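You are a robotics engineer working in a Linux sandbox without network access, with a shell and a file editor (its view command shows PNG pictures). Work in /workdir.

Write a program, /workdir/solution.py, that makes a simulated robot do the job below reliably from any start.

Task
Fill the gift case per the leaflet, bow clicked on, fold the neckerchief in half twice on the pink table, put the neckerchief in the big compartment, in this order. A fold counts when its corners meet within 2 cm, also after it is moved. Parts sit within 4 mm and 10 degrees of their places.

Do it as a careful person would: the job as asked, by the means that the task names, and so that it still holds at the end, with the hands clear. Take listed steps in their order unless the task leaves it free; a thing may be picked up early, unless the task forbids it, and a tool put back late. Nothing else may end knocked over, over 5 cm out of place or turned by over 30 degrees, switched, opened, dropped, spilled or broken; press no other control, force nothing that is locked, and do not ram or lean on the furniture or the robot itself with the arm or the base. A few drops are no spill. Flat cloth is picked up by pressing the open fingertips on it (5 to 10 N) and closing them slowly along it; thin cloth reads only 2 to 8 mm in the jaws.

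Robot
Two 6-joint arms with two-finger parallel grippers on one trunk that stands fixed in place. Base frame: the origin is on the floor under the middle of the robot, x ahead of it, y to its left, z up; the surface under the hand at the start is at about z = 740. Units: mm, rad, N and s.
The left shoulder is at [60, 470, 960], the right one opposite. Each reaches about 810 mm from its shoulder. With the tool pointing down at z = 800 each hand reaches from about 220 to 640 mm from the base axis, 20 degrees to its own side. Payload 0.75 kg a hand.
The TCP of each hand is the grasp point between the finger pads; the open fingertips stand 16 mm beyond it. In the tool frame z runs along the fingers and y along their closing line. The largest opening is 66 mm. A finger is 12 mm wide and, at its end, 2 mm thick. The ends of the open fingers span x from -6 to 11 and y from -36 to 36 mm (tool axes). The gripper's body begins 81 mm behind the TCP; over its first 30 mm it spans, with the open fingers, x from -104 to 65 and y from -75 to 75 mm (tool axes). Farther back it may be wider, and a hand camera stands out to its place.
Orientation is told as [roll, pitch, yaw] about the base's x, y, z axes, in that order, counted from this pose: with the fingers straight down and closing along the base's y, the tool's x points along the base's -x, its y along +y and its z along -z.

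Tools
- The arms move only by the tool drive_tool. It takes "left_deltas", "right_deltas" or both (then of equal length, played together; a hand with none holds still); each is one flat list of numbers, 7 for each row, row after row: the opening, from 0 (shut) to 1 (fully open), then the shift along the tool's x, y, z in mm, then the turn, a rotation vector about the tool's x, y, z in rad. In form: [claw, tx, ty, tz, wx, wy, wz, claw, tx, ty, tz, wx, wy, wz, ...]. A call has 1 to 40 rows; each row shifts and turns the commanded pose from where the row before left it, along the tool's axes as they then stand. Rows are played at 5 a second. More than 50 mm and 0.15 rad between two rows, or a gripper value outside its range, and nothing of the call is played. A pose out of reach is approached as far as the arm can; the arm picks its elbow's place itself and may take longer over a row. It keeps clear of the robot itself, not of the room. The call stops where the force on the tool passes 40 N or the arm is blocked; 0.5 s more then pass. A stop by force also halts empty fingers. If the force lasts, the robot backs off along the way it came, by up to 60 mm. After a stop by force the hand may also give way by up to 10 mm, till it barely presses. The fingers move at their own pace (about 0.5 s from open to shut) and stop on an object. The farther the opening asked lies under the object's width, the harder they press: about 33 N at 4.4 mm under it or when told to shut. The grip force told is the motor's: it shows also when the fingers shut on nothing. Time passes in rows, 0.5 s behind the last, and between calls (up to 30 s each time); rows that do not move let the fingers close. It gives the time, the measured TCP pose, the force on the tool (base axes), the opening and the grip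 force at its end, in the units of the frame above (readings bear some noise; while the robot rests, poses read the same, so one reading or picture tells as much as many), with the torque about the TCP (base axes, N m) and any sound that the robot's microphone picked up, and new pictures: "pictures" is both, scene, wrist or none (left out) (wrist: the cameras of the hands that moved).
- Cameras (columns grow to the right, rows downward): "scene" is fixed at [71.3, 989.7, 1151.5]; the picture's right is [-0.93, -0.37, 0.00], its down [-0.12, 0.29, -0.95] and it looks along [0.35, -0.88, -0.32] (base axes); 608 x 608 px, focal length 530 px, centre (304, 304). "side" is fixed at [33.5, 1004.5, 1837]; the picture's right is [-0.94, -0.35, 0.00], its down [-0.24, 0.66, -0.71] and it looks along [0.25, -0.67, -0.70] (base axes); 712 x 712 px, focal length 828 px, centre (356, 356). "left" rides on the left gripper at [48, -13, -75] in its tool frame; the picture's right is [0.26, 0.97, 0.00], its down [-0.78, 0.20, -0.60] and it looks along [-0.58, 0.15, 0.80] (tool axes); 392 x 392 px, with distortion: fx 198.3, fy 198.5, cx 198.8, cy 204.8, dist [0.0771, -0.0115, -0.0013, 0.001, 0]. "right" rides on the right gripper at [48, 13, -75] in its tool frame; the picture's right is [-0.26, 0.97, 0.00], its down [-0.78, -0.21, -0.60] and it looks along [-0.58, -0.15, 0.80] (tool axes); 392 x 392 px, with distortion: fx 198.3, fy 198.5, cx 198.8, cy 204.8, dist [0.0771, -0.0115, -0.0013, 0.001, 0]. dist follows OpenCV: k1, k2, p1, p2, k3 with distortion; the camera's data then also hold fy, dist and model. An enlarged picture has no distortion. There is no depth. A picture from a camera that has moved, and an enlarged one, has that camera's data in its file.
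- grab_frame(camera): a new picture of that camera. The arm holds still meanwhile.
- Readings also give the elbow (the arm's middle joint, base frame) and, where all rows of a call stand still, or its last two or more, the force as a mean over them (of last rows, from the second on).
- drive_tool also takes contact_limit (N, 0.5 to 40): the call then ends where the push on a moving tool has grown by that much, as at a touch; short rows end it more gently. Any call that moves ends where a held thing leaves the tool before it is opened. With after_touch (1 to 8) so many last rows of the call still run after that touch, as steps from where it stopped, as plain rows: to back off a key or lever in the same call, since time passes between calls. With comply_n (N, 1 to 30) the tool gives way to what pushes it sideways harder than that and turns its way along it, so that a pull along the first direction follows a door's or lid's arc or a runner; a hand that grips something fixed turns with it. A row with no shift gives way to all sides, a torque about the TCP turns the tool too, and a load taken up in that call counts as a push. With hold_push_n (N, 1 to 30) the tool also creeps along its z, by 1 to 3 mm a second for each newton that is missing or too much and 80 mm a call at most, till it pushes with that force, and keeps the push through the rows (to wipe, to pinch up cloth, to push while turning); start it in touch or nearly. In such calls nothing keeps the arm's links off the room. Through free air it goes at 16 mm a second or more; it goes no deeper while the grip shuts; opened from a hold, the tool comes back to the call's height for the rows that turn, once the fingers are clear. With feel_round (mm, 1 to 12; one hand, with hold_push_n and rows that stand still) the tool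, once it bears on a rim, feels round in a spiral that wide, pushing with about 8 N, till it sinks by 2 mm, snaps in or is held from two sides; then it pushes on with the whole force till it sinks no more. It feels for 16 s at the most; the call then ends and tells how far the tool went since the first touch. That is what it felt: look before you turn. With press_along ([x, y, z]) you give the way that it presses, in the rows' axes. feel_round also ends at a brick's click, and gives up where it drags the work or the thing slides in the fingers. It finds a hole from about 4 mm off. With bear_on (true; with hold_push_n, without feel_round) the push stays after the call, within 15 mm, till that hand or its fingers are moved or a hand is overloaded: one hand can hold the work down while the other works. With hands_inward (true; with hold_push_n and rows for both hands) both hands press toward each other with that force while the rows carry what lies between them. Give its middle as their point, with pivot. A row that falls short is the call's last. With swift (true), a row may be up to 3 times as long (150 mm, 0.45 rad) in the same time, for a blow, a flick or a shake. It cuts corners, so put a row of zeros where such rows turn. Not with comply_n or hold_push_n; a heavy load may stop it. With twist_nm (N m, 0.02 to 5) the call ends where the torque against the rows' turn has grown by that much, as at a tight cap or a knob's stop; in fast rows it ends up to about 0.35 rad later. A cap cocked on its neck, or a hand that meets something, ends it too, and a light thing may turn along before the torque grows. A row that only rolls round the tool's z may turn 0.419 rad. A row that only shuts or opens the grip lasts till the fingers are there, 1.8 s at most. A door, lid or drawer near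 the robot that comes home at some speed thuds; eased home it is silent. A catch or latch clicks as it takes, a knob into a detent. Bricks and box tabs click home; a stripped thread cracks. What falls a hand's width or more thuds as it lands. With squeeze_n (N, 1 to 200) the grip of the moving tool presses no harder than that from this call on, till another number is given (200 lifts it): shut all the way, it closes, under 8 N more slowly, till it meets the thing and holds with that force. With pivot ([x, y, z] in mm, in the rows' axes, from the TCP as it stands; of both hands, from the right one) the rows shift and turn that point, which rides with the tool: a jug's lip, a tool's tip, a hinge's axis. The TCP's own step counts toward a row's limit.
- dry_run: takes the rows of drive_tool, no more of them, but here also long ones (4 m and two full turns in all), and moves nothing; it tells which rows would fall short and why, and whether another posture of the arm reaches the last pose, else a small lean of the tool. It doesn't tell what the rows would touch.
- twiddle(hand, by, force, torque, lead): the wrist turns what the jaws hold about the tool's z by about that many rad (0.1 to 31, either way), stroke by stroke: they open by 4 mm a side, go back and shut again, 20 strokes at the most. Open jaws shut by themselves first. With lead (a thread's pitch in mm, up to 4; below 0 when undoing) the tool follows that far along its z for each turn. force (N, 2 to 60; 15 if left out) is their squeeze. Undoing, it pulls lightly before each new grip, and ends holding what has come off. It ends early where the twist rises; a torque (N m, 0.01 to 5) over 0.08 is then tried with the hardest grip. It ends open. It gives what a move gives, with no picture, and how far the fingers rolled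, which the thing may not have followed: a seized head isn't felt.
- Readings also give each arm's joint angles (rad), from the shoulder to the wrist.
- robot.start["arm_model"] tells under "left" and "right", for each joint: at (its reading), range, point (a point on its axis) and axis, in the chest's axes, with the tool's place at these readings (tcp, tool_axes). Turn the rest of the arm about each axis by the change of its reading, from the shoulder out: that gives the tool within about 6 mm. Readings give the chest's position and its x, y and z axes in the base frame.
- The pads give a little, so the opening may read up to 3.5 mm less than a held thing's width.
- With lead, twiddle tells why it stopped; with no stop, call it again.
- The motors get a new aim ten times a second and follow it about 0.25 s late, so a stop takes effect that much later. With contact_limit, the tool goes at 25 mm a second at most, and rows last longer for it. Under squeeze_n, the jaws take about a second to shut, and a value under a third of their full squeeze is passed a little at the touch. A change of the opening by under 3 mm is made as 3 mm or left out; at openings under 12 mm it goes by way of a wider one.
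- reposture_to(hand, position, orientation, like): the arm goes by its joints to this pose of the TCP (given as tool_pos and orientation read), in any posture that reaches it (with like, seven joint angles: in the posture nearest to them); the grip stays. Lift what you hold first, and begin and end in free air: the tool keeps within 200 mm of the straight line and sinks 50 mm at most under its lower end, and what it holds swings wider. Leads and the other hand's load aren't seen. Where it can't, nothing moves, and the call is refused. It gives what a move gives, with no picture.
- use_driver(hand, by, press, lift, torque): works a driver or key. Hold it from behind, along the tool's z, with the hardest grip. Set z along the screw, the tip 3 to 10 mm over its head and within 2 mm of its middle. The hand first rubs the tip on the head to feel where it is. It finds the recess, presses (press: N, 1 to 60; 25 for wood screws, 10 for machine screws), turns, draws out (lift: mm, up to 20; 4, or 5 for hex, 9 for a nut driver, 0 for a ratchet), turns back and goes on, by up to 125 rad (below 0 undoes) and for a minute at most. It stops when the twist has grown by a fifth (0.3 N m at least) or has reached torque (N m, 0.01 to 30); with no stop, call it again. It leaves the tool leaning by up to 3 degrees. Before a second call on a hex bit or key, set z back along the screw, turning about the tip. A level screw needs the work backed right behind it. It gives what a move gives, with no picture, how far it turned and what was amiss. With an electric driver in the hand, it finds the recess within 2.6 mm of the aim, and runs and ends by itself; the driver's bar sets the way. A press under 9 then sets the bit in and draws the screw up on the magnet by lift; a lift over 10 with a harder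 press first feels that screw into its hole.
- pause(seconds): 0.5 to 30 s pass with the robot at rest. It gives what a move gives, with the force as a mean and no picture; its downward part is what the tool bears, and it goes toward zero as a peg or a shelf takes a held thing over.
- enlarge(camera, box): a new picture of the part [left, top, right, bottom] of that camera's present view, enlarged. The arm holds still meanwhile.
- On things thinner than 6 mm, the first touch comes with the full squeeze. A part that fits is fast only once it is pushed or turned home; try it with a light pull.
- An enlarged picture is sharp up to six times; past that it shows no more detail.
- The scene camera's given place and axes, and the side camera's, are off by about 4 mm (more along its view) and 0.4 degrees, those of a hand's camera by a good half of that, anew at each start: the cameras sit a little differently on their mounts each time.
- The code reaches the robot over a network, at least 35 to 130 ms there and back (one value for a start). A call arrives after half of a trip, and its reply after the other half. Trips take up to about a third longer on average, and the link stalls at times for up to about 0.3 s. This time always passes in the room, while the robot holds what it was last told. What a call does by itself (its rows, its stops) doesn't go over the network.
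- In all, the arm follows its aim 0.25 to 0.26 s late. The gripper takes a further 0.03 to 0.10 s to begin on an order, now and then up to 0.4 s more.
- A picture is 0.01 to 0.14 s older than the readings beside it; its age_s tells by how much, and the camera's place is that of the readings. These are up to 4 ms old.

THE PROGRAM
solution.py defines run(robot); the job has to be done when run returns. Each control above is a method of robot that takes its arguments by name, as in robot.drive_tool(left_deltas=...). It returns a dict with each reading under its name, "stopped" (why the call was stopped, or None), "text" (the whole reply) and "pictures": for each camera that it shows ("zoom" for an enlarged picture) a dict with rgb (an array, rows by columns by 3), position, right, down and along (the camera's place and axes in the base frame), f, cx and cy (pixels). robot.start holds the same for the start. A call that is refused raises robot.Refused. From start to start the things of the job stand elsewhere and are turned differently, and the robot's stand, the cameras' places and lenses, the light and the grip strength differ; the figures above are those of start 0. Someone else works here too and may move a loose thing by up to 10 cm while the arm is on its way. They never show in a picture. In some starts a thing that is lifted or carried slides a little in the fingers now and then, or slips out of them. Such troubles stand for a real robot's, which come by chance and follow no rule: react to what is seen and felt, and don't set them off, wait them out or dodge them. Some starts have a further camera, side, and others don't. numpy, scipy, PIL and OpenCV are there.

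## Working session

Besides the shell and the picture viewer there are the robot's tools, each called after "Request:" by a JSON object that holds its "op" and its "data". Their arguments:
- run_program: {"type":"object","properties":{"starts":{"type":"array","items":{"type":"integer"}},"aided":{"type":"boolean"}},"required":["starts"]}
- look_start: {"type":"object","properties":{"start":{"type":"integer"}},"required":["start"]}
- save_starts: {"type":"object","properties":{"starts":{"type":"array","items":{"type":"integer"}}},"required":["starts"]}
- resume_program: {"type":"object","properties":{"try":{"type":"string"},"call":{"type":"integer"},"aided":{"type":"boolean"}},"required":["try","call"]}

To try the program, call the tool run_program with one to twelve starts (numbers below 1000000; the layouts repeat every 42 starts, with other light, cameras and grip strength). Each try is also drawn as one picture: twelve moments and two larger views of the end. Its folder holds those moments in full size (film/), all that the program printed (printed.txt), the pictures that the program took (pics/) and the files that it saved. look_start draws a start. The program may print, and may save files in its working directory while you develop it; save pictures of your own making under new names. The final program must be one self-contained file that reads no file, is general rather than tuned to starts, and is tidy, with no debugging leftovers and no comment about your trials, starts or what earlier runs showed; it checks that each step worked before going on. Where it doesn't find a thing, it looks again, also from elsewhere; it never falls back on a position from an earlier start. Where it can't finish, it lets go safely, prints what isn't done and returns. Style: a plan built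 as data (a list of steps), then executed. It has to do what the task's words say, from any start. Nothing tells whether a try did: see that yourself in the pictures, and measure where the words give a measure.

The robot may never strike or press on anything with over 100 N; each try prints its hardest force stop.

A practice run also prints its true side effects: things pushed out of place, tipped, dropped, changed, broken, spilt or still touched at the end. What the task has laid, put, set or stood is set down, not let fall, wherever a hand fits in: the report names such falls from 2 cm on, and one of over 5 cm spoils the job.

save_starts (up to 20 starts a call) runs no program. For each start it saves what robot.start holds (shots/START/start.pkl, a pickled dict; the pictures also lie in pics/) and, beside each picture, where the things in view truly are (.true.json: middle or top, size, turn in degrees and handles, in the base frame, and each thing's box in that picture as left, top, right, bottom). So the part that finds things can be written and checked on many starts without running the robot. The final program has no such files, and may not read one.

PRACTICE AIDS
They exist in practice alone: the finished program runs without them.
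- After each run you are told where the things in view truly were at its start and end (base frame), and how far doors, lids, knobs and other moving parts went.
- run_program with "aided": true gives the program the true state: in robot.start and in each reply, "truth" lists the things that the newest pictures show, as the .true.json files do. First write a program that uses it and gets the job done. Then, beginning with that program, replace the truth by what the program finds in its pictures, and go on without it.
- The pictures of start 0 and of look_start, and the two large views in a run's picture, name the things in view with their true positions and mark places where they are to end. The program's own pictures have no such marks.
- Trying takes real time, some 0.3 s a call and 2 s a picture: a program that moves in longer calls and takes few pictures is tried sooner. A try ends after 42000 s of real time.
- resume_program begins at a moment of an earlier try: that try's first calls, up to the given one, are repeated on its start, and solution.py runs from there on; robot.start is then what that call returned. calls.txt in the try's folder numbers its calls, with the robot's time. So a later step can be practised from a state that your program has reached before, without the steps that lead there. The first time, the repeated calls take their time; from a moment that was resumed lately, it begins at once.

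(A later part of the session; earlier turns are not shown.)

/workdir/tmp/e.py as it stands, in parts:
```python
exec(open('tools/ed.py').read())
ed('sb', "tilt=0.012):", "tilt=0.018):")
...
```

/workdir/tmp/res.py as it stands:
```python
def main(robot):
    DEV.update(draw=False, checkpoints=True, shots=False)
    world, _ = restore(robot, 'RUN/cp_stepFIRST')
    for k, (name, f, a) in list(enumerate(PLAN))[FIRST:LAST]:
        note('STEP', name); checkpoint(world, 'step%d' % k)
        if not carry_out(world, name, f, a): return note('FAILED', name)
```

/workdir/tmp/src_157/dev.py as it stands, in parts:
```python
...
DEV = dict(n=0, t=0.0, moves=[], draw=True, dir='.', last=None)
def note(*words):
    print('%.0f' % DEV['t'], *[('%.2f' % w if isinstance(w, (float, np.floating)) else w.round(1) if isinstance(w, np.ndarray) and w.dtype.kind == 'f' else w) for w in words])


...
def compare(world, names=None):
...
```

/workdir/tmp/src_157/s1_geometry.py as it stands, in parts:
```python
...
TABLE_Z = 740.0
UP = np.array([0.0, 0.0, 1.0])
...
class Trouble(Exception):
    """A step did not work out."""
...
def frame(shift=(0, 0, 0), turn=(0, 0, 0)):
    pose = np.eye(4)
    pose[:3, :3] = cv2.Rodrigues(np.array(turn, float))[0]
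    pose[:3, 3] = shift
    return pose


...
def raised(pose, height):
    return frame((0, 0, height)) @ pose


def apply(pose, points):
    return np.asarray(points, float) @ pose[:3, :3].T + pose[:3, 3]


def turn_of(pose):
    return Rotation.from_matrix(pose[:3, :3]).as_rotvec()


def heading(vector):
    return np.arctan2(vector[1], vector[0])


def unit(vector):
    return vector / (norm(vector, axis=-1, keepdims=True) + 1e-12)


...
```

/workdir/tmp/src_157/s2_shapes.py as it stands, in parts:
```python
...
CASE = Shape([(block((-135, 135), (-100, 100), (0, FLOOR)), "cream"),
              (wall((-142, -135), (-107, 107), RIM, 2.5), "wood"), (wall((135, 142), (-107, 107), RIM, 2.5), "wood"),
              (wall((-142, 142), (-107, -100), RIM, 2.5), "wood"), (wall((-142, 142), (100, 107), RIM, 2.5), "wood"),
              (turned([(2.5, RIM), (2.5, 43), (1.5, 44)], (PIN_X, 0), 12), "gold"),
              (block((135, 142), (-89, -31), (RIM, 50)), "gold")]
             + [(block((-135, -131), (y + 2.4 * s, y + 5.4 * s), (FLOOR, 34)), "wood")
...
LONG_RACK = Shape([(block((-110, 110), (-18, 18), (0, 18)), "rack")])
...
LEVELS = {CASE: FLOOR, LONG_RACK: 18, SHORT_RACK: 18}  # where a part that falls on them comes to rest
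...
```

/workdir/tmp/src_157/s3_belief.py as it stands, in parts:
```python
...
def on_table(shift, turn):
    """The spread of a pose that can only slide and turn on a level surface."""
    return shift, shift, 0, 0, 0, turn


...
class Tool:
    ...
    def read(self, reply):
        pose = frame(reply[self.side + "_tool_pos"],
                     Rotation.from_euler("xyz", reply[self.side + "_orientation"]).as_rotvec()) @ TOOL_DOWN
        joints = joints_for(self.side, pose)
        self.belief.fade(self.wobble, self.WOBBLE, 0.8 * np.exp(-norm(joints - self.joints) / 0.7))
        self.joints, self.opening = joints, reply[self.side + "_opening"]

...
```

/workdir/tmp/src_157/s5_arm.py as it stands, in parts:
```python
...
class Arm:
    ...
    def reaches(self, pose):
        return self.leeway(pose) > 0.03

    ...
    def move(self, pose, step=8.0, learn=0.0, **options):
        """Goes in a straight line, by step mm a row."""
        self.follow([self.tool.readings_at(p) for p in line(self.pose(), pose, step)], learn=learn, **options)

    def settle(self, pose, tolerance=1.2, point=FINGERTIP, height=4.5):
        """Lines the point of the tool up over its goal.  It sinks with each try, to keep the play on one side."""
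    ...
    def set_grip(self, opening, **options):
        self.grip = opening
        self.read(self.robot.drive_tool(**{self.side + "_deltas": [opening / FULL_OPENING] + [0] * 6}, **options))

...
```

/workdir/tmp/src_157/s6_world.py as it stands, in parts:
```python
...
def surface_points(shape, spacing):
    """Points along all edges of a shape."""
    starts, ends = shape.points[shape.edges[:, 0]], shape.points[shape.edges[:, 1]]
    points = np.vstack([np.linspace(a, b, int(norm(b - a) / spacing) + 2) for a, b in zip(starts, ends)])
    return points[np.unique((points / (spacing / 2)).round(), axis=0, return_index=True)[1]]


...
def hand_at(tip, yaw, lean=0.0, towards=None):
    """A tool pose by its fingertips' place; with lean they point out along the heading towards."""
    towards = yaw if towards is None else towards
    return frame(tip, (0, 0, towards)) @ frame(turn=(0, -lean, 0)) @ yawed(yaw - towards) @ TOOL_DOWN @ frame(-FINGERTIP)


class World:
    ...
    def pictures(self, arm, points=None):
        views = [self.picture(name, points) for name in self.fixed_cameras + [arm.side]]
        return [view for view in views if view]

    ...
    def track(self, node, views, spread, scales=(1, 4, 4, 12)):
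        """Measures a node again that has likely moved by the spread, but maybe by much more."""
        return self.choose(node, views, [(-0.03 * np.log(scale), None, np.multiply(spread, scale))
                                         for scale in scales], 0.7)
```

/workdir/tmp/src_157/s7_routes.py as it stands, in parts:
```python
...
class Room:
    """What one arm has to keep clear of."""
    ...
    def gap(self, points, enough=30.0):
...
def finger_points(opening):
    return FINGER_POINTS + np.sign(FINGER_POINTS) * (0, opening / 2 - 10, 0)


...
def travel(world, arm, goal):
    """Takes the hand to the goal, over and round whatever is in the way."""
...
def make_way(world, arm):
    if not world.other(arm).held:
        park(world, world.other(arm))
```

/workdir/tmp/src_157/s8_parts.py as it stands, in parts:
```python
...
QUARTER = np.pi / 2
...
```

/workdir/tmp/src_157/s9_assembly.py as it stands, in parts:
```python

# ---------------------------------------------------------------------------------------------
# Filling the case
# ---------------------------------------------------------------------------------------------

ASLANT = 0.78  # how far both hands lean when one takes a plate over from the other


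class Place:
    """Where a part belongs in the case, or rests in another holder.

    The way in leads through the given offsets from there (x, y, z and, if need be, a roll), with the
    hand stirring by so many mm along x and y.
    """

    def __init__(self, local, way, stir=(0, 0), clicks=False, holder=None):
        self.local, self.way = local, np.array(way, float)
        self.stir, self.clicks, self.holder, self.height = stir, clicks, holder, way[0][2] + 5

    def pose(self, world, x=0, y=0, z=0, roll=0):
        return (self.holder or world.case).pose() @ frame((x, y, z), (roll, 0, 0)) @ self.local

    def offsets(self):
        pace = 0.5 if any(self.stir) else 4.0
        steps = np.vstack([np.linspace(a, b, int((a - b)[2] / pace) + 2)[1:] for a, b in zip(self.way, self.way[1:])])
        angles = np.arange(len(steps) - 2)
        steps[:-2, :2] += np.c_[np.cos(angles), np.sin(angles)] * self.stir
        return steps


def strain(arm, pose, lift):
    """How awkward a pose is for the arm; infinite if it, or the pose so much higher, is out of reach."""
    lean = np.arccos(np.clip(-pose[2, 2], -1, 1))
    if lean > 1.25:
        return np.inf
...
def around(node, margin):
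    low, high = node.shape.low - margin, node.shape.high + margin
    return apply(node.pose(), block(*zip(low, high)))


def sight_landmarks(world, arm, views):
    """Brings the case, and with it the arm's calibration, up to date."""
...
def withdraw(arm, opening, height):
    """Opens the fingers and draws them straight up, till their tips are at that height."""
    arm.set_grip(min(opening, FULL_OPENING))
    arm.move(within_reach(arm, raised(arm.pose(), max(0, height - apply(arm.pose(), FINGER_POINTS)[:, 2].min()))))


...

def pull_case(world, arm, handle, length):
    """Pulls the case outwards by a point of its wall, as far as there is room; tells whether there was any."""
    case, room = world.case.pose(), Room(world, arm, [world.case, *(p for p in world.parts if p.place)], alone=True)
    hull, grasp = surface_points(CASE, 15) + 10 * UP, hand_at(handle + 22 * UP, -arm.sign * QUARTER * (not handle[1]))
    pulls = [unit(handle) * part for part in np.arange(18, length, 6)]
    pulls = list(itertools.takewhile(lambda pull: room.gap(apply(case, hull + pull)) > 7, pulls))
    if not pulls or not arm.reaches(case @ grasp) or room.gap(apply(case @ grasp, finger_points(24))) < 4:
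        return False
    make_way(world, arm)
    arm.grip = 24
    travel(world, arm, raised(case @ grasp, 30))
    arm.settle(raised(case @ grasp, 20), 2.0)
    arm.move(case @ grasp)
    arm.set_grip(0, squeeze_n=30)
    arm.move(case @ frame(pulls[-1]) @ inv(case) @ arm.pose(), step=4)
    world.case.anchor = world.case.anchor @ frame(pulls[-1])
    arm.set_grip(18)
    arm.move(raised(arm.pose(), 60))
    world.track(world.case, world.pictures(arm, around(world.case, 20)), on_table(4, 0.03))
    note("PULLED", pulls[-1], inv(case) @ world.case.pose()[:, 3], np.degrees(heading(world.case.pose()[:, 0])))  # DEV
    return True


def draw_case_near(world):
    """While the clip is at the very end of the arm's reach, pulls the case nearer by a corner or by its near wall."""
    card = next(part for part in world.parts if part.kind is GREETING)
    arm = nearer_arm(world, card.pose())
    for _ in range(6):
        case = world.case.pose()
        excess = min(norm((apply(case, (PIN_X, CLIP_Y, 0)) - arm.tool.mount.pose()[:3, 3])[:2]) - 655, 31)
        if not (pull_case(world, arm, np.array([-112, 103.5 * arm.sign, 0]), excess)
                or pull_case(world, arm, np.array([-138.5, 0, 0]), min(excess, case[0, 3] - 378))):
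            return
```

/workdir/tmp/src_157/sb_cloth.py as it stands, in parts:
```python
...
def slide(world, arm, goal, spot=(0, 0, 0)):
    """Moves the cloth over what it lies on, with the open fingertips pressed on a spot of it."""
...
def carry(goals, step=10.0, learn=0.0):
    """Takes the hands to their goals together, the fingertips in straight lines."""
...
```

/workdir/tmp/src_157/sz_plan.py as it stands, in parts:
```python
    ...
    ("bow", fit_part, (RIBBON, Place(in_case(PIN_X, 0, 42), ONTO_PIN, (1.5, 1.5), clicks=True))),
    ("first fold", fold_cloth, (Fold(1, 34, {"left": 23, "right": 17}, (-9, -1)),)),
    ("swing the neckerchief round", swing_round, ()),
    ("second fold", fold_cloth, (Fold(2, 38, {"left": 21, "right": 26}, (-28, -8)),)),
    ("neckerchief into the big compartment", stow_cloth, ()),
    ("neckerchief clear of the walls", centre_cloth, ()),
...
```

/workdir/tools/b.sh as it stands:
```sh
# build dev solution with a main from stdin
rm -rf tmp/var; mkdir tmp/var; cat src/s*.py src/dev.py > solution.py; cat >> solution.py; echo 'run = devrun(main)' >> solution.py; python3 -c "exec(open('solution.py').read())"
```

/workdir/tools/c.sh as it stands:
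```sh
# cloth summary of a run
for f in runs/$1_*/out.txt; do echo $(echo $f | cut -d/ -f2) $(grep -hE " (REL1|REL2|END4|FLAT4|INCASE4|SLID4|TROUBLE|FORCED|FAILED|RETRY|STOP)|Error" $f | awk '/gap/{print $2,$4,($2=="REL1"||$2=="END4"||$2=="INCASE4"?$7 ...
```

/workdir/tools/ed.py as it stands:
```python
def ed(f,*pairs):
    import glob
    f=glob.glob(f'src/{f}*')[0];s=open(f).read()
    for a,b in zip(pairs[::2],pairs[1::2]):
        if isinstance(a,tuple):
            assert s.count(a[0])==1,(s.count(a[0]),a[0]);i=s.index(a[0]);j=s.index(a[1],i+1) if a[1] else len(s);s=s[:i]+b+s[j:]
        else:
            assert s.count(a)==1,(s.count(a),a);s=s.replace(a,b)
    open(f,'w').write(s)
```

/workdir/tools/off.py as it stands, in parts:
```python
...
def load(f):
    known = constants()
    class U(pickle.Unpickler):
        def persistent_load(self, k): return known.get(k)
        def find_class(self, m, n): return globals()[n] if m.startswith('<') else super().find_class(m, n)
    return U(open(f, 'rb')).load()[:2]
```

```bash
cd /workdir && sed -n 1,125p src/s3_belief.py | grep -n -A42 "^class Node"; python3 - <<'E'
exec(open('tools/ed.py').read())
ed('s9',('def pull_case','def draw_case_near'),'''def lead_case(world, arm, grasp, poses):
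    """Grips a wall of the case, takes the case through the poses and measures where it has ended."""
    case = world.case.pose()
    make_way(world, arm)
    arm.grip = 24
    travel(world, arm, raised(case @ grasp, 30))
    arm.settle(raised(case @ grasp, 20), 2.0)
    arm.move(case @ grasp)
    arm.set_grip(0, squeeze_n=30)
    if abs(arm.tool.opening - 7) > 4:
        raise Trouble("the fingers missed the wall")
    grasp = inv(case) @ arm.pose()
    for pose in poses:
        arm.move(pose @ grasp, step=4)
        world.case.anchor = pose @ inv(world.case.pose()) @ world.case.anchor
        note("led", (arm.pose() - pose @ grasp)[:3, 3], turn_of(arm.pose() @ inv(pose @ grasp)) * 57, arm.force, arm.tool.opening, arm.heard)  # DEV
    withdraw(arm, 18, poses[-1][2, 3] + 82)
    world.track(world.case, world.pictures(arm, around(world.case, 20)), on_table(4, 0.03))
    note("PULLED", poses[-1][:3, 3], world.case.pose()[:3, 3], np.degrees(heading(world.case.pose()[:, 0])))  # DEV
    compare(world)  # DEV


def pull_case(world, arm, handle, length):
    """Pulls the case outwards by a point of its wall, as far as there is room; tells whether there was any."""
    case, room = world.case.pose(), Room(world, arm, [world.case], alone=True)
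    hull, grasp = surface_points(CASE, 15) + 10 * UP, hand_at(handle + 22 * UP, -arm.sign * QUARTER * (not handle[1]))
    pulls = [unit(handle) * part for part in np.arange(18, length, 6)]
    pulls = list(itertools.takewhile(lambda pull: room.gap(apply(case, hull + pull)) > 7, pulls))
    if not pulls or not arm.reaches(case @ grasp) or room.gap(apply(case @ grasp, finger_points(24))) < 4:
        return False
    lead_case(world, arm, grasp, [case @ frame(pulls[-1])])
    return True


''')
open('src/s9_assembly.py','a').write('''

LEFT_WALL = hand_at((-30, 103.5, 23), 0)


def tipped(case):
    """The case with its left side lifted, so that it stands on its right edge."""
    return case @ frame((0, -107, 0), (0.2, 0, 0)) @ frame((0, 107, 0))


def by_long_rack(world, aside, height=0):
    """The case, shifted sideways till its middle is so far to the left of the long rack's."""
    for rack in world.racks:
        if rack.shape is LONG_RACK:
            return frame((world.case.pose()[0, 3], rack.pose()[1, 3] + aside, TABLE_Z + height))
    raise Trouble("the long rack is not to be seen")


def make_room_to_fold(world):
    """If the left hand can't get past the case to the cloth, sets the case on the empty racks for a while."""
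    if world.case.pose()[1, 3] < 15:
        way = [tipped(world.case.pose()), tipped(by_long_rack(world, -2)), by_long_rack(world, 14, LEVELS[LONG_RACK])]
        lead_case(world, world.arms["left"], LEFT_WALL, way)


def put_case_back(world):
    """If the case stands on the racks, slides the folded cloth out of the way and sets the case on the table again."""
    if world.case.pose()[2, 3] > TABLE_Z + 10:
        brink, home = by_long_rack(world, -4), by_long_rack(world, -150)
        slide(world, world.arms["right"], home @ frame((28, -245, 0), (0, 0, -1.7)))
        lead_case(world, world.arms["left"], LEFT_WALL, [raised(brink, LEVELS[LONG_RACK]), tipped(brink), tipped(home), home])
''')
ed('sz','''    ("first fold",''','''    ("make room to fold", make_room_to_fold, ()),
    ("first fold",''','''    ("neckerchief into the big''','''    ("case back in its place", put_case_back, ()),
    ("neckerchief into the big''')
E
sed 's/RUN/157_start52/; s/FIRST/12/g; s/LAST/99/' tmp/res.py | sh tools/b.sh; sed -n '/^def restore/,/^def /p' src/dev.py
```

```text
51:class Node:
52-    """An uncertain pose, relative to a parent or to the base."""
53-
54-    def __init__(self, belief, parent, anchor, spread, shape=None, name=""):
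55-        self.belief, self.parent, self.anchor, self.shape, self.name = belief, parent, anchor, shape, name
56-        self.slots = belief.add(spread)
57-
58-    def put(self, parent, anchor, spread):
59-        self.parent, self.anchor = parent, anchor
60-        self.belief.fade(self.slots, spread)
61-
62-    def loosen(self, spread):
63-        self.belief.loosen(self.slots, spread)
64-
65-    def local(self):
66-        change = self.belief.mean[self.slots]
67-        return frame(self.anchor[:3, 3] + change[:3], change[3:]) @ frame(-self.anchor[:3, 3]) @ self.anchor
68-
69-    def pose(self):
70-        return self.parent.pose() @ self.local() if self.parent else self.local()
71-
72-    def motions(self):
73-        """How the pose moves with each number of the belief."""
74-        motions = self.parent.motions() if self.parent else np.zeros((6, len(self.belief.mean)))
75-        axes = self.parent.pose()[:3, :3] if self.parent else np.eye(3)
76-        motions[:, self.slots] = free_twists(axes, self.pose()[:3, 3])
77-        return motions
78-
79-
80-class Tool:
81-    """Where a hand truly is: its joint readings, corrected for their offsets and a displaced mount."""
82-    WOBBLE = (0.5, 0.5, 0.4, 0.0025, 0.0025, 0.002)
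83-
84-    def __init__(self, belief, side):
85-        self.belief, self.side = belief, side
86-        self.offsets = belief.add([0.03, 0.025, 0.025, 0.04, 0.04, 0.04])
87-        self.mount = Node(belief, None, frame(SHOULDERS[side]), (9, 9, 5, 0.008, 0.008, 0))
88-        self.wobble = belief.add(self.WOBBLE)
89-        self.joints, self.opening = np.zeros(6), FULL_OPENING
90-
91-    def read(self, reply):
92-        pose = frame(reply[self.side + "_tool_pos"],
93-                     Rotation.from_euler("xyz", reply[self.side + "_orientation"]).as_rotvec()) @ TOOL_DOWN
def restore(robot, tags, force=False):
    """finds the checkpoint whose joints match robot.start"""
    import sys, types, glob
    m = sys.modules[__name__] = types.ModuleType(__name__); m.__dict__.update(globals()); known = constants()

    class U(pickle.Unpickler):
        def persistent_load(self, k):
            return robot if k == 'robot' else known.get(k)
    for f in sorted(glob.glob('/workdir/runs/%s.pkl' % tags)):
        world, extra, dev = U(open(f, 'rb')).load()
        if force:
            for a in world.arms.values():
                a.read(robot.start); a.command, a.in_step = a.tool.joints, False
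        if all(norm(a.tool.joints - joints_for(s, frame(robot.start[s + '_tool_pos'], Rotation.from_euler('xyz', robot.start[s + '_orientation']).as_rotvec()) @ TOOL_DOWN)) < 0.012 for s, a in world.arms.items()):
            DEV.update(dev, world=world); note('RESTORED', f.split('/')[-2:])
            return world, extra
    raise Trouble('no checkpoint')


def draw_silhouette(views, grid, mask, free):
```

```bash
cd /workdir && python3 - <<'E'
exec(open('tools/ed.py').read())
ed('s9','''        world.case.anchor = pose @ inv(world.case.pose()) @ world.case.anchor
''','','''    withdraw(arm, 18, poses''','''    world.case.anchor = poses[-1] @ inv(case) @ world.case.anchor
    withdraw(arm, 18, poses''')
E
sed 's/RUN/157_start[57][25]/; s/FIRST/12/g; s/LAST/99/' tmp/res.py | sh tools/b.sh; tail -8 solution.py
```

```text
    cv2.imwrite('s%02d.jpg' % DEV['k'], np.hstack([i[110:-110, 110:-110][::-1] for i in ims]))
def main(robot):
    DEV.update(draw=False, checkpoints=True, shots=False)
    world, _ = restore(robot, '157_start[57][25]/cp_step12')
    for k, (name, f, a) in list(enumerate(PLAN))[12:99]:
        note('STEP', name); checkpoint(world, 'step%d' % k)
        if not carry_out(world, name, f, a): return note('FAILED', name)
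run = devrun(main)
```

Request:
{"op": "resume_program", "data": {"try": "157_start52", "call": 396, "aided": true}}

```text
start 52: the program ran to its end; ended at 927 s after 241 calls; force stops 0; side effects: none; picture: runs/158_start52/film.png
truly, at the start (base frame, mm): long divider middle [415.0, 102.0, 765.0], turned 0.0 degrees; short divider middle [285.0, 233.0, 765.0], turned -90.0 degrees; short divider middle [285.0, 197.0, 765.0], turned -90.0 degrees; short divider middle [285.0, 161.0, 765.0], turned -90.0 degrees; greeting card middle [285.0, 269.0, 767.0], turned 0.0 degrees; soap box middle [464.0, 252.0, 779.0], turned 63.0 degrees; rose water bottle middle [325.0, 328.0, 785.0], turned -10.0 degrees; amber oil bottle middle [576.0, 120.0, 785.0], turned 160.0 degrees; incense box middle [530.0, 369.0, 779.0], turned 25.0 degrees; red bow middle [555.0, 192.0, 752.0], turned -157.0 degrees; neckerchief middle [455.0, -396.0, 740.0], its own corners [[272.0, -240.0, 740.0], [299.0, -579.0, 740.0], [638.0, -552.0, 740.0], [611.0, -213.0, 740.0]], 100% lying open; pink table top [580.0, -170.0, 740.0], turned -90.0 degrees; big compartment top [447.0, -55.0, 746.0], turned -90.0 degrees; gift case middle [415.0, -55.0, 765.0], turned -90.0 degrees; gift case leaflet middle [748.0, 20.0, 873.0], turned -83.0 degrees
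truly, at the end (base frame, mm): long divider middle [319.0, -42.0, 765.0], turned 90.0 degrees; short divider middle [290.0, -92.0, 765.0], turned 89.0 degrees; short divider middle [290.0, -42.0, 765.0], turned -91.0 degrees; short divider middle [290.0, 8.0, 765.0], turned -91.0 degrees; greeting card middle [536.0, -103.0, 799.0], turned 90.0 degrees; soap box middle [290.0, 33.0, 785.0], turned 1.0 degrees; rose water bottle middle [290.0, -18.0, 791.0], turned -51.0 degrees; amber oil bottle middle [290.0, -68.0, 791.0], turned 114.0 degrees; incense box middle [289.0, -122.0, 785.0], turned -90.0 degrees; red bow middle [536.0, -43.0, 788.0], turned -135.0 degrees; neckerchief middle [422.0, -50.0, 749.0], its own corners [[363.0, -110.0, 747.0], [353.0, -120.0, 747.0], [360.0, -119.0, 753.0], [355.0, -110.0, 746.0]], 21% lying open; pink table top [580.0, -170.0, 740.0], turned -90.0 degrees; big compartment top [429.0, -42.0, 746.0], turned -90.0 degrees; gift case middle [398.0, -42.0, 765.0], turned -90.0 degrees; gift case leaflet middle [748.0, 20.0, 873.0], turned -83.0 degrees
```

```bash
cd /workdir; sh tools/c.sh 158; grep -E "STEP|led|PULLED|ERR|STAGE|TROUBLE" runs/158_start52/out.txt | cut -c1-420
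```

```text
158_start52 REL1 11 [[-7,-1,8],[5,6,0]] REL2 14 END4 13 [[0,9,1],[10,2,0],[6,6,6]] FLAT4 11 INCASE4 14 [[0,8,1],[10,-2,1],[9,5,7]] 0.21
510 STEP make room to fold
524 led [-0.5  1.2 -3.7] [ 0.4  0.3 -0.1] [-3.6  4.8 -2.7] 6.90 snap
531 led [-1.7 -5.6 -3.2] [ 0.1  0.4 -0.2] [ 3.1 -6.7 -6.1] 6.70 snap
534 led [-0.5 -5.6  0.6] [-0.1  0.  -0.3] [ 3.5 -5.1 -1.6] 6.70 snap
538 PULLED [394.5 117.1 758. ] [394.1 111.  758. ] -0.08
538 ERR gift  [  0.   0. -43.] 0; leaflet @[657.  10. 722.] 7; long ra @[415. 102. 722.] 0; short r @[285. 215. 722.] 0; necke [  0.7  -1.  -18. ] 4; soap  [ -0.5   1.1 -18.1] -1; incen [ -0.7   4.  -18. ] -1; rose  [ -0.1   1.3 -17.2] 0; amber [ -0.7   2.6 -16.9] 0; red b [ -0.1  -0.2 -17.7] 0; short [  0.2   0.7 -17.8] 1; short [ -0.1   0.7 -17.6] 2; short [ -0.1   0.8 -17.8] 1; greet [ -0.    1.3 -17.6] 0; long  [
538 STEP first fold
547 STAGE [-31.8 -89.7] -8.20
566 STAGE [ 2.5 -4.6] 0.27
646 STEP swing the neckerchief round
670 STEP second fold
680 STAGE [-23.4 -51.8] -11.85
703 STAGE [ 1.1 -5.6] 1.08
803 STEP case back in its place
838 led [1.6 7.4 0.2] [ 0.3  0.2 -0.3] [-2.6  5.7  0.8] 6.70 snap
840 led [ 0.8  1.8 -0.9] [0.2 0.4 0.2] [-2.6  3.8 -2.2] 6.70 snap
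848 led [ 5.7  7.9 -2.6] [ 0.5  0.3 -0. ] [-3.2  8.6 -2.6] 6.70 snap
851 led [6.1 6.1 0.6] [ 0.4 -0.  -0.2] [ 2.1 -0.4  0.1] 6.70 snap
854 PULLED [394.  -46.9 740. ] [399.5 -41.2 740. ] -0.46
854 ERR gift  [  0.   0. -25.] 0; leaflet @[657.  12. 740.] 7; long ra @[414. 102. 740.] 0; short r @[283. 215. 740.] 0; necke [13.5  6.6 -3. ] -7; soap  [-0.5  1.1 -0.1] -1; incen [0.3 3.  0. ] -0; rose  [-0.1  0.3  0.8] 0; amber [0.3 1.6 1.1] 0; red b [0.9 0.8 0.3] 0; short [ 0.2 -0.3  0.2] 1; short [ 0.9 -0.3  0.4] 2; short [-0.1 -0.2  0.2] 1; greet [1.  1.3 0.4] 0; long  [ 0.3 -0.2  0.2] 0 MISSING []
854 STEP neckerchief into the big compartment
868 STAGE [19.8  3. ] -6.36
885 STAGE [4.2 1.7] -0.25
918 STEP neckerchief clear of the walls
```

View /workdir/runs/158_start52/film.png

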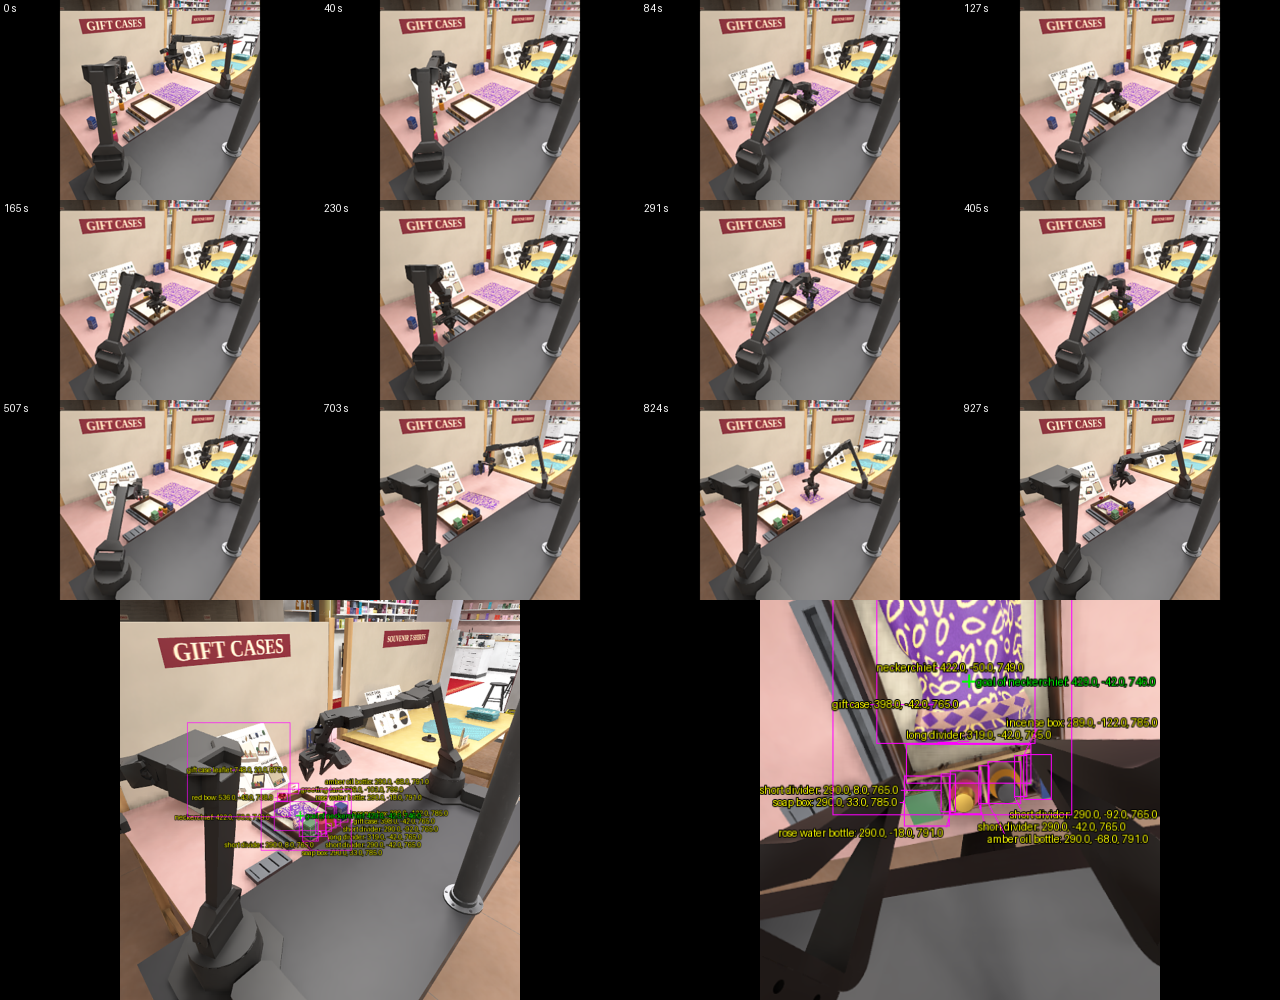

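```bash
cd /workdir && grep SEATED runs/157_start52/out.txt | cut -c1-150; cat > tools/parts.py <<'E'
import pickle,sys,numpy as np
np.set_printoptions(precision=1,suppress=True)
G={'incense box':(-108.25,-75.5),'amber oil bottle':(-108.25,-25),'rose water bottle':(-108.25,25),'soap box':(-108.25,75.5),'greeting card':(138.6,-60)}
for run in sys.argv[1:]:
    log=pickle.load(open('runs/%s/log.pkl'%run,'rb')); last=None;t=0
    for n,k,r in log:
        t=r.get('time_s',t); tr={u['name']:u for u in r.get('truth') or []}
        if 'gift case' in tr and 'incense box' in tr:
            c=tr['gift case']; a=np.radians(c['yaw']+90); R=np.array([[np.cos(a),np.sin(a)],[-np.sin(a),np.cos(a)]])
            s=str(c['centre'])+str(c['yaw'])+' '.join(str((R@(np.array(tr[g]['centre'][:2])-c['centre'][:2])-G[g])) if g in tr else '-' for g in G)
            key=(c['centre'],tr['incense box']['centre'])
            if key!=last and tr['incense box']['centre'][0]<330: print(run,t,s)
            last=key
E
python3 tools/parts.py 157_start52 158_start52
```

```text
134 SEATED long  True [-0.  -0.6  0.2] 0.26 true [ 0. -1.  0.] yaw 90.0 tilt 0 case [393.0, -32.0] -90.0
172 SEATED short True [-0.2 -0.4  0.2] 0.76 true [-0.8  0.   0. ] yaw -89.0 tilt 0 case [393.0, -33.0] -90.0
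213 SEATED short True [ 1.  -0.6  0.3] 1.01 true [ 0.2 -1.   0. ] yaw -90.0 tilt 0 case [393.0, -33.0] -90.0
260 SEATED short True [ 1.  -0.4  0.5] 0.61 true [0.4 0.9 0. ] yaw 91.0 tilt 0 case [393.0, -34.0] -89.0
305 SEATED incen True [-0.5 -1.6  0. ] 0.83 true [-1.1 -0.6  0. ] yaw -89.0 tilt 0 case [393.0, -34.0] -89.0
338 SEATED soap  True [-0.2  0.6 -0.1] 0.49 true [0.6 1.4 0. ] yaw 1.0 tilt 0 case [393.0, -34.0] -89.0
374 SEATED amber True [0.6 0.6 1.1] 0.34 true [0.8 1.9 0. ] yaw 113.0 tilt 0 case [393.0, -34.0] -89.0
407 SEATED rose  True [ 0.2 -0.7  0.8] 0.27 true [ 0.7 -0.1  0. ] yaw -52.0 tilt 0 case [393.0, -34.0] -89.0
470 SEATED greet True [0.4 0.3 0.4] 0.09 true [ 0.4 -0.4  0. ] yaw 91.0 tilt 0 case [393.0, -34.0] -89.0
510 SEATED red b True [ 0.3 -0.2  0.3] 0.49 true [-0.6 -0.4  0. ] yaw -134.0 tilt 0 case [393.0, -33.0] -89.0
157_start52 291.1 [393.0, -34.0, 765.0]-89.0[-6.   2.5] [293.9 175.8] [ 46.6 338.1] [184.2 209.2] [-241.3  364.8]
157_start52 291.1 [393.0, -34.0, 765.0]-89.0[-6.   2.5] [293.9 175.8] [ 46.6 338.1] [184.2 209.2] [-241.3  364.8]
157_start52 293.0 [393.0, -34.0, 765.0]-89.0[-2.   3.4] [293.9 175.8] [ 46.6 338.1] [184.2 209.2] [-241.3  364.8]
157_start52 294.1 [393.0, -34.0, 765.0]-89.0[-0.1 -1.6] [293.9 175.8] [ 46.6 338.1] [184.2 209.2] [-241.3  364.8]
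157_start52 295.1 [393.0, -34.0, 765.0]-89.0[-0.1  0.4] [293.9 175.8] [ 46.6 338.1] [184.2 209.2] [-241.3  364.8]
157_start52 297.7 [393.0, -34.0, 765.0]-89.0[-0.1  1.4] [293.9 175.8] [ 46.6 338.1] [184.2 209.2] [-241.3  364.8]
157_start52 299.6 [393.0, -34.0, 765.0]-89.0[-1.   2.4] [293.9 175.8] [ 46.6 338.1] [184.2 209.2] [-241.3  364.8]
157_start52 300.7 [393.0, -34.0, 765.0]-89.0[-1.1  0.4] [293.9 175.8] [ 46.6 338.1] [184.2 209.2] [-241.3  364.8]
157_start52 301.9 [393.0, -34.0, 765.0]-89.0[-1.1 -0.6] [293.9 175.8] [ 46.6 338.1] [184.2 209.2] [-241.3  364.8]
157_start52 507.2 [393.0, -33.0, 765.0]-89.0[-1.1 -1.6] [-0.2  0.9] [-0.3 -1.1] [-0.4  0.4] [-0.6 -0.4]
158_start52 510.5 [393.0, -33.0, 765.0]-89.0[-1.1 -1.6] [-0.2  0.9] [-0.3 -1.1] [-0.4  0.4] [-0.6 -0.4]
158_start52 520.4 [393.0, -34.0, 765.0]-89.0[-1.1 -0.6] [-0.2  1.9] [-0.3 -0.1] [-0.4  1.4] [-0.7 -1.4]
158_start52 523.5 [393.0, -40.0, 784.0]-89.0[-1.1 -3.6] [-0.3 -3.1] [-0.4 -5.1] [-0.5 -3.6] [-0.7 -6.4]
158_start52 531.1 [391.0, 86.0, 784.0]-90.0[ 1.2 -7.5] [ 1.2 -5. ] [ 0.2 -7. ] [ 0.2 -5.5] [ 0.4 -5. ]
158_start52 534.1 [392.0, 110.0, 783.0]-90.0[ 0.2 -5.5] [ 1.2 -2. ] [ 0.2 -2. ] [ 0.2 -0.5] [ 0.4 -1. ]
158_start52 836.3 [392.0, 109.0, 783.0]-90.0[ 0.2 -4.5] [ 1.2 -1. ] [ 0.2 -1. ] [0.2 0.5] [0.4 0. ]
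158_start52 837.7 [393.0, 105.0, 783.0]-90.0[ 0.2 -4.5] [ 0.2 -1. ] [ 0.2 -1. ] [0.2 0.5] [-0.6 -2. ]
158_start52 840.1 [393.0, 92.0, 785.0]-90.0[ 1.2 -7.5] [ 1.2 -6. ] [ 0.2 -7. ] [ 0.2 -5.5] [ 0.4 -5. ]
158_start52 848.4 [398.0, -48.0, 784.0]-90.0[-0.8 -6.5] [ 0.2 -5. ] [ 0.2 -6. ] [ 0.2 -4.5] [-0.6 -6. ]
158_start52 851.2 [398.0, -42.0, 765.0]-90.0[-0.8 -4.5] [ 0.2 -1. ] [ 0.2 -1. ] [ 0.2 -0.5] [-0.6 -1. ]
```

```bash
cd /workdir && python3 - <<'E'
import pickle,numpy as np
log=pickle.load(open('runs/158_start52/log.pkl','rb'))
for i,(n,k,r) in enumerate(log):
    t=r.get('time_s',0)
    if 'left_opening' in r and (518<t<536 or 833<t<853): print(i,t,r['left_tool_pos'],r['left_ft_force'],r['left_torque'])
E
grep -h "^[0-9]* entered" runs/15[67]*/out.txt | head -0; python3 - <<'E'
import pickle,glob,numpy as np,re,collections
# mean vertical force while each kind is carried
acc=collections.defaultdict(list)
for f in glob.glob('/workdir/runs/15[0-7]_*/log.pkl'):
    for n,k,r in pickle.load(open(f,'rb')):
        if n=='drive_tool' and 'left_deltas' in k and r['left_tool_pos'][2]>850:
            o=r['left_opening']; key='free' if r['left_finger_force']<1 else 'bottle' if 22<o<26 else 'box' if 35<o<39 else None
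            if key: acc[key].append(r['left_ft_force'][2])
for k,v in acc.items(): print(k,len(v),np.mean(v).round(2),np.std(v).round(2))
E
```

```text
6 519.4 [364.0, 61.8, 777.7] [1.8, -1.1, 1.8] [0.06, 0.05, 0.06]
7 520.4 [364.3, 62.2, 777.6] [-0.3, -1.1, 4.4] [0.07, 0.12, 0.02]
8 523.5 [364.7, 51.1, 814.6] [-3.6, 4.8, -2.7] [-0.43, -0.11, -0.11]
9 531.1 [366.1, 178.2, 816.1] [3.1, -6.7, -6.1] [-0.25, 0.12, 0.08]
10 534.1 [366.5, 207.1, 797.1] [3.5, -5.1, -1.6] [0.17, 0.25, 0.04]
11 535.1 [370.0, 211.6, 797.0] [1.1, -2.3, -2.3] [0.0, -0.04, -0.03]
190 833.8 [365.0, 207.0, 818.1] [-2.5, 2.2, 1.1] [0.06, 0.05, -0.01]
191 835.2 [366.4, 205.7, 797.7] [0.6, -0.1, 0.9] [0.06, 0.04, -0.01]
192 836.3 [365.9, 206.8, 796.6] [0.6, -0.4, 4.0] [0.18, -0.03, -0.03]
193 837.7 [367.4, 202.3, 796.8] [-2.6, 5.7, 0.8] [-0.11, -0.12, -0.05]
194 840.1 [367.4, 183.8, 818.5] [-2.6, 3.8, -2.2] [-0.26, -0.1, -0.02]
195 848.4 [371.0, 43.7, 815.9] [-3.2, 8.6, -2.6] [-0.29, -0.21, -0.11]
196 851.2 [370.8, 54.2, 778.3] [2.1, -0.4, 0.1] [0.21, 0.14, -0.11]
197 852.0 [368.9, 49.9, 779.3] [3.7, -5.1, -1.8] [0.06, 0.03, 0.0]
free 1485 -0.88 1.38
box 211 -0.36 1.05
bottle 209 -0.95 1.03
```

```bash
cd /workdir && python3 - <<'E'
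exec(open('tools/ed.py').read())
s=open('src/s9_assembly.py').read()
i=s.index('def lead_case'); tail=s[i:]
open('src/s9_assembly.py','w').write(s[:i].rstrip()+'\n')
pull=tail[tail.index('def pull_case'):tail.index('LEFT_WALL =')].replace('''    lead_case(world, arm, grasp, [case''','''    make_way(world, arm)
    lead_case(world, {arm: grasp}, [case''')
open('src/sd_case.py','w').write('''

# ---------------------------------------------------------------------------------------------
# Moving the case
# ---------------------------------------------------------------------------------------------

def lead_case(world, grasps, poses):
    """Grips the case's walls with one hand or both, takes it through the poses and measures where it has ended."""
    case = world.case
    for arm, grasp in grasps.items():
        arm.grip = 24
        travel(world, arm, raised(case.pose() @ grasp, 45))
        sight_landmarks(world, arm, world.pictures(arm, around(case, 20)))
        arm.settle(raised(case.pose() @ grasp, 20), 2.0)
        arm.move(case.pose() @ grasp)
    for arm in grasps:
        arm.set_grip(0, squeeze_n=30)
        if abs(arm.tool.opening - 7) > 4:
            raise Trouble("the fingers missed the wall")
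    start = case.pose()
    holds = {arm: inv(start) @ arm.pose() for arm in grasps}
    for pose in poses:
        carry({arm: pose @ hold for arm, hold in holds.items()}, 4)
        [note("led", (arm.pose() - pose @ hold)[:3, 3], turn_of(arm.pose() @ inv(pose @ hold)) * 57, arm.force, arm.tool.opening) for arm, hold in holds.items()]  # DEV
    case.anchor = poses[-1] @ inv(start) @ case.anchor
    for arm in grasps:
        withdraw(arm, 18, poses[-1][2, 3] + 82)
    if not world.track(case, world.pictures(arm, around(case, 20)), on_table(4, 0.03)):
        raise Trouble("the case is not where it was set down")
    note("PULLED", poses[-1][:3, 3], case.pose()[:3, 3], np.degrees(heading(case.pose()[:, 0])))  # DEV


'''+pull+'''def by_long_rack(world, aside, height=0):
    """The case, shifted sideways till its middle is so far to the left of the long rack's."""
    for rack in world.racks:
        if rack.shape is LONG_RACK:
            return frame((world.case.pose()[0, 3], rack.pose()[1, 3] + aside, TABLE_Z + height))
    raise Trouble("the long rack is not to be seen")


def carry_case(world, goal):
    """Both hands carry the filled case, level and higher than the racks."""
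    grasps = {arm: hand_at((-28, 103.5 * arm.sign, 21), 0) for arm in world.arms.values()}
    lead_case(world, grasps, [raised(pose, TABLE_Z + 32 - pose[2, 3]) for pose in (world.case.pose(), goal)] + [goal])


def make_room_to_fold(world):
    """If the left hand can't get past the case to the cloth, sets the case on the empty racks for a while."""
    if world.case.pose()[1, 3] < 15:
        carry_case(world, by_long_rack(world, 12, LEVELS[LONG_RACK]))


def put_case_back(world):
    """If the case stands on the racks, slides the folded cloth out of the way and sets the case on the table again."""
    if world.case.pose()[2, 3] > TABLE_Z + 10:
        home = by_long_rack(world, -150)
        slide(world, world.arms["right"], home @ frame((28, -235, 0), (0, 0, -QUARTER)))
        carry_case(world, home)
''')
E
sed 's/RUN/157_start[57][25]/; s/FIRST/12/g; s/LAST/99/' tmp/res.py | sh tools/b.sh
```

```text
(no output)
```

Request:
{"op": "resume_program", "data": {"try": "157_start52", "call": 396, "aided": true}}

```text
start 52: the program ran to its end; ended at 927 s after 258 calls; force stops 0; side effects: none; picture: runs/159_start52/film.png
truly, at the start (base frame, mm): long divider middle [415.0, 102.0, 765.0], turned 0.0 degrees; short divider middle [285.0, 233.0, 765.0], turned -90.0 degrees; short divider middle [285.0, 197.0, 765.0], turned -90.0 degrees; short divider middle [285.0, 161.0, 765.0], turned -90.0 degrees; greeting card middle [285.0, 269.0, 767.0], turned 0.0 degrees; soap box middle [464.0, 252.0, 779.0], turned 63.0 degrees; rose water bottle middle [325.0, 328.0, 785.0], turned -10.0 degrees; amber oil bottle middle [576.0, 120.0, 785.0], turned 160.0 degrees; incense box middle [530.0, 369.0, 779.0], turned 25.0 degrees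; red bow middle [555.0, 192.0, 752.0], turned -157.0 degrees; neckerchief middle [455.0, -396.0, 740.0], its own corners [[272.0, -240.0, 740.0], [299.0, -579.0, 740.0], [638.0, -552.0, 740.0], [611.0, -213.0, 740.0]], 100% lying open; pink table top [580.0, -170.0, 740.0], turned -90.0 degrees; big compartment top [447.0, -55.0, 746.0], turned -90.0 degrees; gift case middle [415.0, -55.0, 765.0], turned -90.0 degrees; gift case leaflet middle [748.0, 20.0, 873.0], turned -83.0 degrees
truly, at the end (base frame, mm): long divider middle [310.0, -47.0, 765.0], turned 90.0 degrees; short divider middle [281.0, -97.0, 765.0], turned 90.0 degrees; short divider middle [281.0, -47.0, 765.0], turned -90.0 degrees; short divider middle [281.0, 3.0, 765.0], turned -90.0 degrees; greeting card middle [528.0, -108.0, 799.0], turned 90.0 degrees; soap box middle [281.0, 29.0, 785.0], turned 1.0 degrees; rose water bottle middle [281.0, -23.0, 791.0], turned -52.0 degrees; amber oil bottle middle [281.0, -71.0, 791.0], turned 112.0 degrees; incense box middle [280.0, -124.0, 785.0], turned -89.0 degrees; red bow middle [528.0, -48.0, 788.0], turned -135.0 degrees; neckerchief middle [411.0, -52.0, 750.0], its own corners [[357.0, -122.0, 749.0], [354.0, -125.0, 750.0], [355.0, -129.0, 754.0], [352.0, -125.0, 746.0]], 20% lying open; pink table top [580.0, -170.0, 740.0], turned -90.0 degrees; big compartment top [421.0, -48.0, 746.0], turned -90.0 degrees; gift case middle [389.0, -47.0, 765.0], turned -90.0 degrees; gift case leaflet middle [748.0, 20.0, 873.0], turned -83.0 degrees
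```

```bash
cd /workdir; sh tools/c.sh 159; grep -E "STEP|led|PULLED|STAGE|TROUBLE" runs/159_start52/out.txt | cut -c1-220; python3 tools/parts.py 159_start52
```

```text
159_start52 REL1 13 [[-6,-7,9],[0,6,1]] REL2 20 END4 10 [[-3,6,3],[1,4,5],[1,1,10]] FLAT4 9 INCASE4 9 [[-3,5,3],[0,2,4],[4,3,8]] 0.20
510 STEP make room to fold
534 led [-5.1 -0.8 -7.2] [0.4 0.6 0. ] [ 0.8 -2.9 -6.9] 6.70
534 led [-3.6 -0.6 -7.2] [-0.4  0.4  0.3] [ 0.5  2.5 -8.2] 6.70
542 led [-2.7 -1.2 -4.7] [0.5 0.3 0.3] [ 3.4 -4.6 -7.5] 6.70
542 led [-0.6 -1.2 -6.6] [-0.3  0.5  0.6] [-4.4 -5.2 -3.7] 6.70
543 led [-1.4 -0.7  0. ] [ 0.1 -0.   0.3] [-2.5  0.9  6. ] 6.70
543 led [-0.1 -0.8 -0.1] [-0.1  0.3  0.6] [-0.9 -1.7 11.4] 6.70
550 PULLED [394.5 115.1 758. ] [393.7 114.4 758. ] 0.75
550 STEP first fold
563 STAGE [-31.8 -89.8] -8.19
582 STAGE [ 0.9 -1.2] -0.08
658 STEP swing the neckerchief round
683 STEP second fold
693 STAGE [-26.8 -53.9] -11.39
714 STAGE [-1.5 -6. ] 0.70
812 STEP case back in its place
852 led [-3.6  0.2 -5.8] [ 0.5  0.7 -0.1] [ 0.1 -2.5 -8.3] 6.70
852 led [-3.   0.3 -6.6] [-0.1  0.4  0.2] [ 2.2  5.7 -8.5] 6.70
861 led [-3.4  0.4 -6. ] [ 0.6  0.5 -0.3] [-3.5  3.9 -4.2] 6.70
861 led [-3.   1.2 -6.4] [-0.1  0.3  0.1] [ 3.4  5.  -8.3] 6.70
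864 led [-2.9  0.4  0.6] [ 0.5  0.5 -0.3] [-2.7  2.5  4.6] 6.70
864 led [-2.2  1.3  0.2] [-0.   0.1  0. ] [-2.3 -1.4  4.5] 6.70
870 PULLED [393.7 -46.9 740. ] [390.9 -46.4 740. ] -0.11
870 STEP neckerchief into the big compartment
885 STAGE [3.6 2.6] 0.87
918 STEP neckerchief clear of the walls
159_start52 510.5 [393.0, -33.0, 765.0]-89.0[-1.1 -1.6] [-0.2  0.9] [-0.3 -1.1] [-0.4  0.4] [-0.6 -0.4]
159_start52 529.8 [393.0, -34.0, 765.0]-89.0[-1.1 -0.6] [-0.2  1.9] [-0.3 -0.1] [-0.4  1.4] [-0.7 -1.4]
159_start52 533.5 [388.0, -35.0, 790.0]-89.0[-0.1 -0.6] [0.8 0.9] [ 0.7 -0.1] [0.6 0.4] [ 0.4 -0.4]
159_start52 542.0 [391.0, 112.0, 791.0]-89.0[-1.1 -0.6] [-0.2  1.9] [ 0.7 -0.1] [0.6 1.4] [-0.7 -1.4]
159_start52 543.4 [392.0, 113.0, 783.0]-90.0[ 0.2 -2.5] [0.2 0. ] [ 0.2 -2. ] [-0.8 -0.5] [0.4 0. ]
159_start52 851.5 [388.0, 113.0, 790.0]-89.0[-0.1 -0.6] [0.8 1.9] [ 0.7 -0.1] [0.6 1.4] [ 0.4 -0.4]
159_start52 860.2 [388.0, -40.0, 791.0]-90.0[-0.8 -1.5] [0.2 1. ] [0.2 0. ] [-0.8  0.5] [-0.6 -1. ]
159_start52 861.2 [388.0, -48.0, 791.0]-90.0[-0.8 -0.5] [0.2 2. ] [0.2 0. ] [0.2 1.5] [ 0.4 -1. ]
159_start52 863.5 [389.0, -47.0, 765.0]-90.0[-0.8 -1.5] [0.2 1. ] [ 0.2 -1. ] [0.2 0.5] [ 0.4 -1. ]
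159_start52 864.3 [389.0, -48.0, 765.0]-90.0[-0.8 -0.5] [0.2 2. ] [0.2 0. ] [0.2 1.5] [0.4 0. ]
159_start52 866.8 [389.0, -47.0, 765.0]-90.0[-0.8 -1.5] [0.2 1. ] [ 0.2 -1. ] [0.2 0.5] [ 0.4 -1. ]
```

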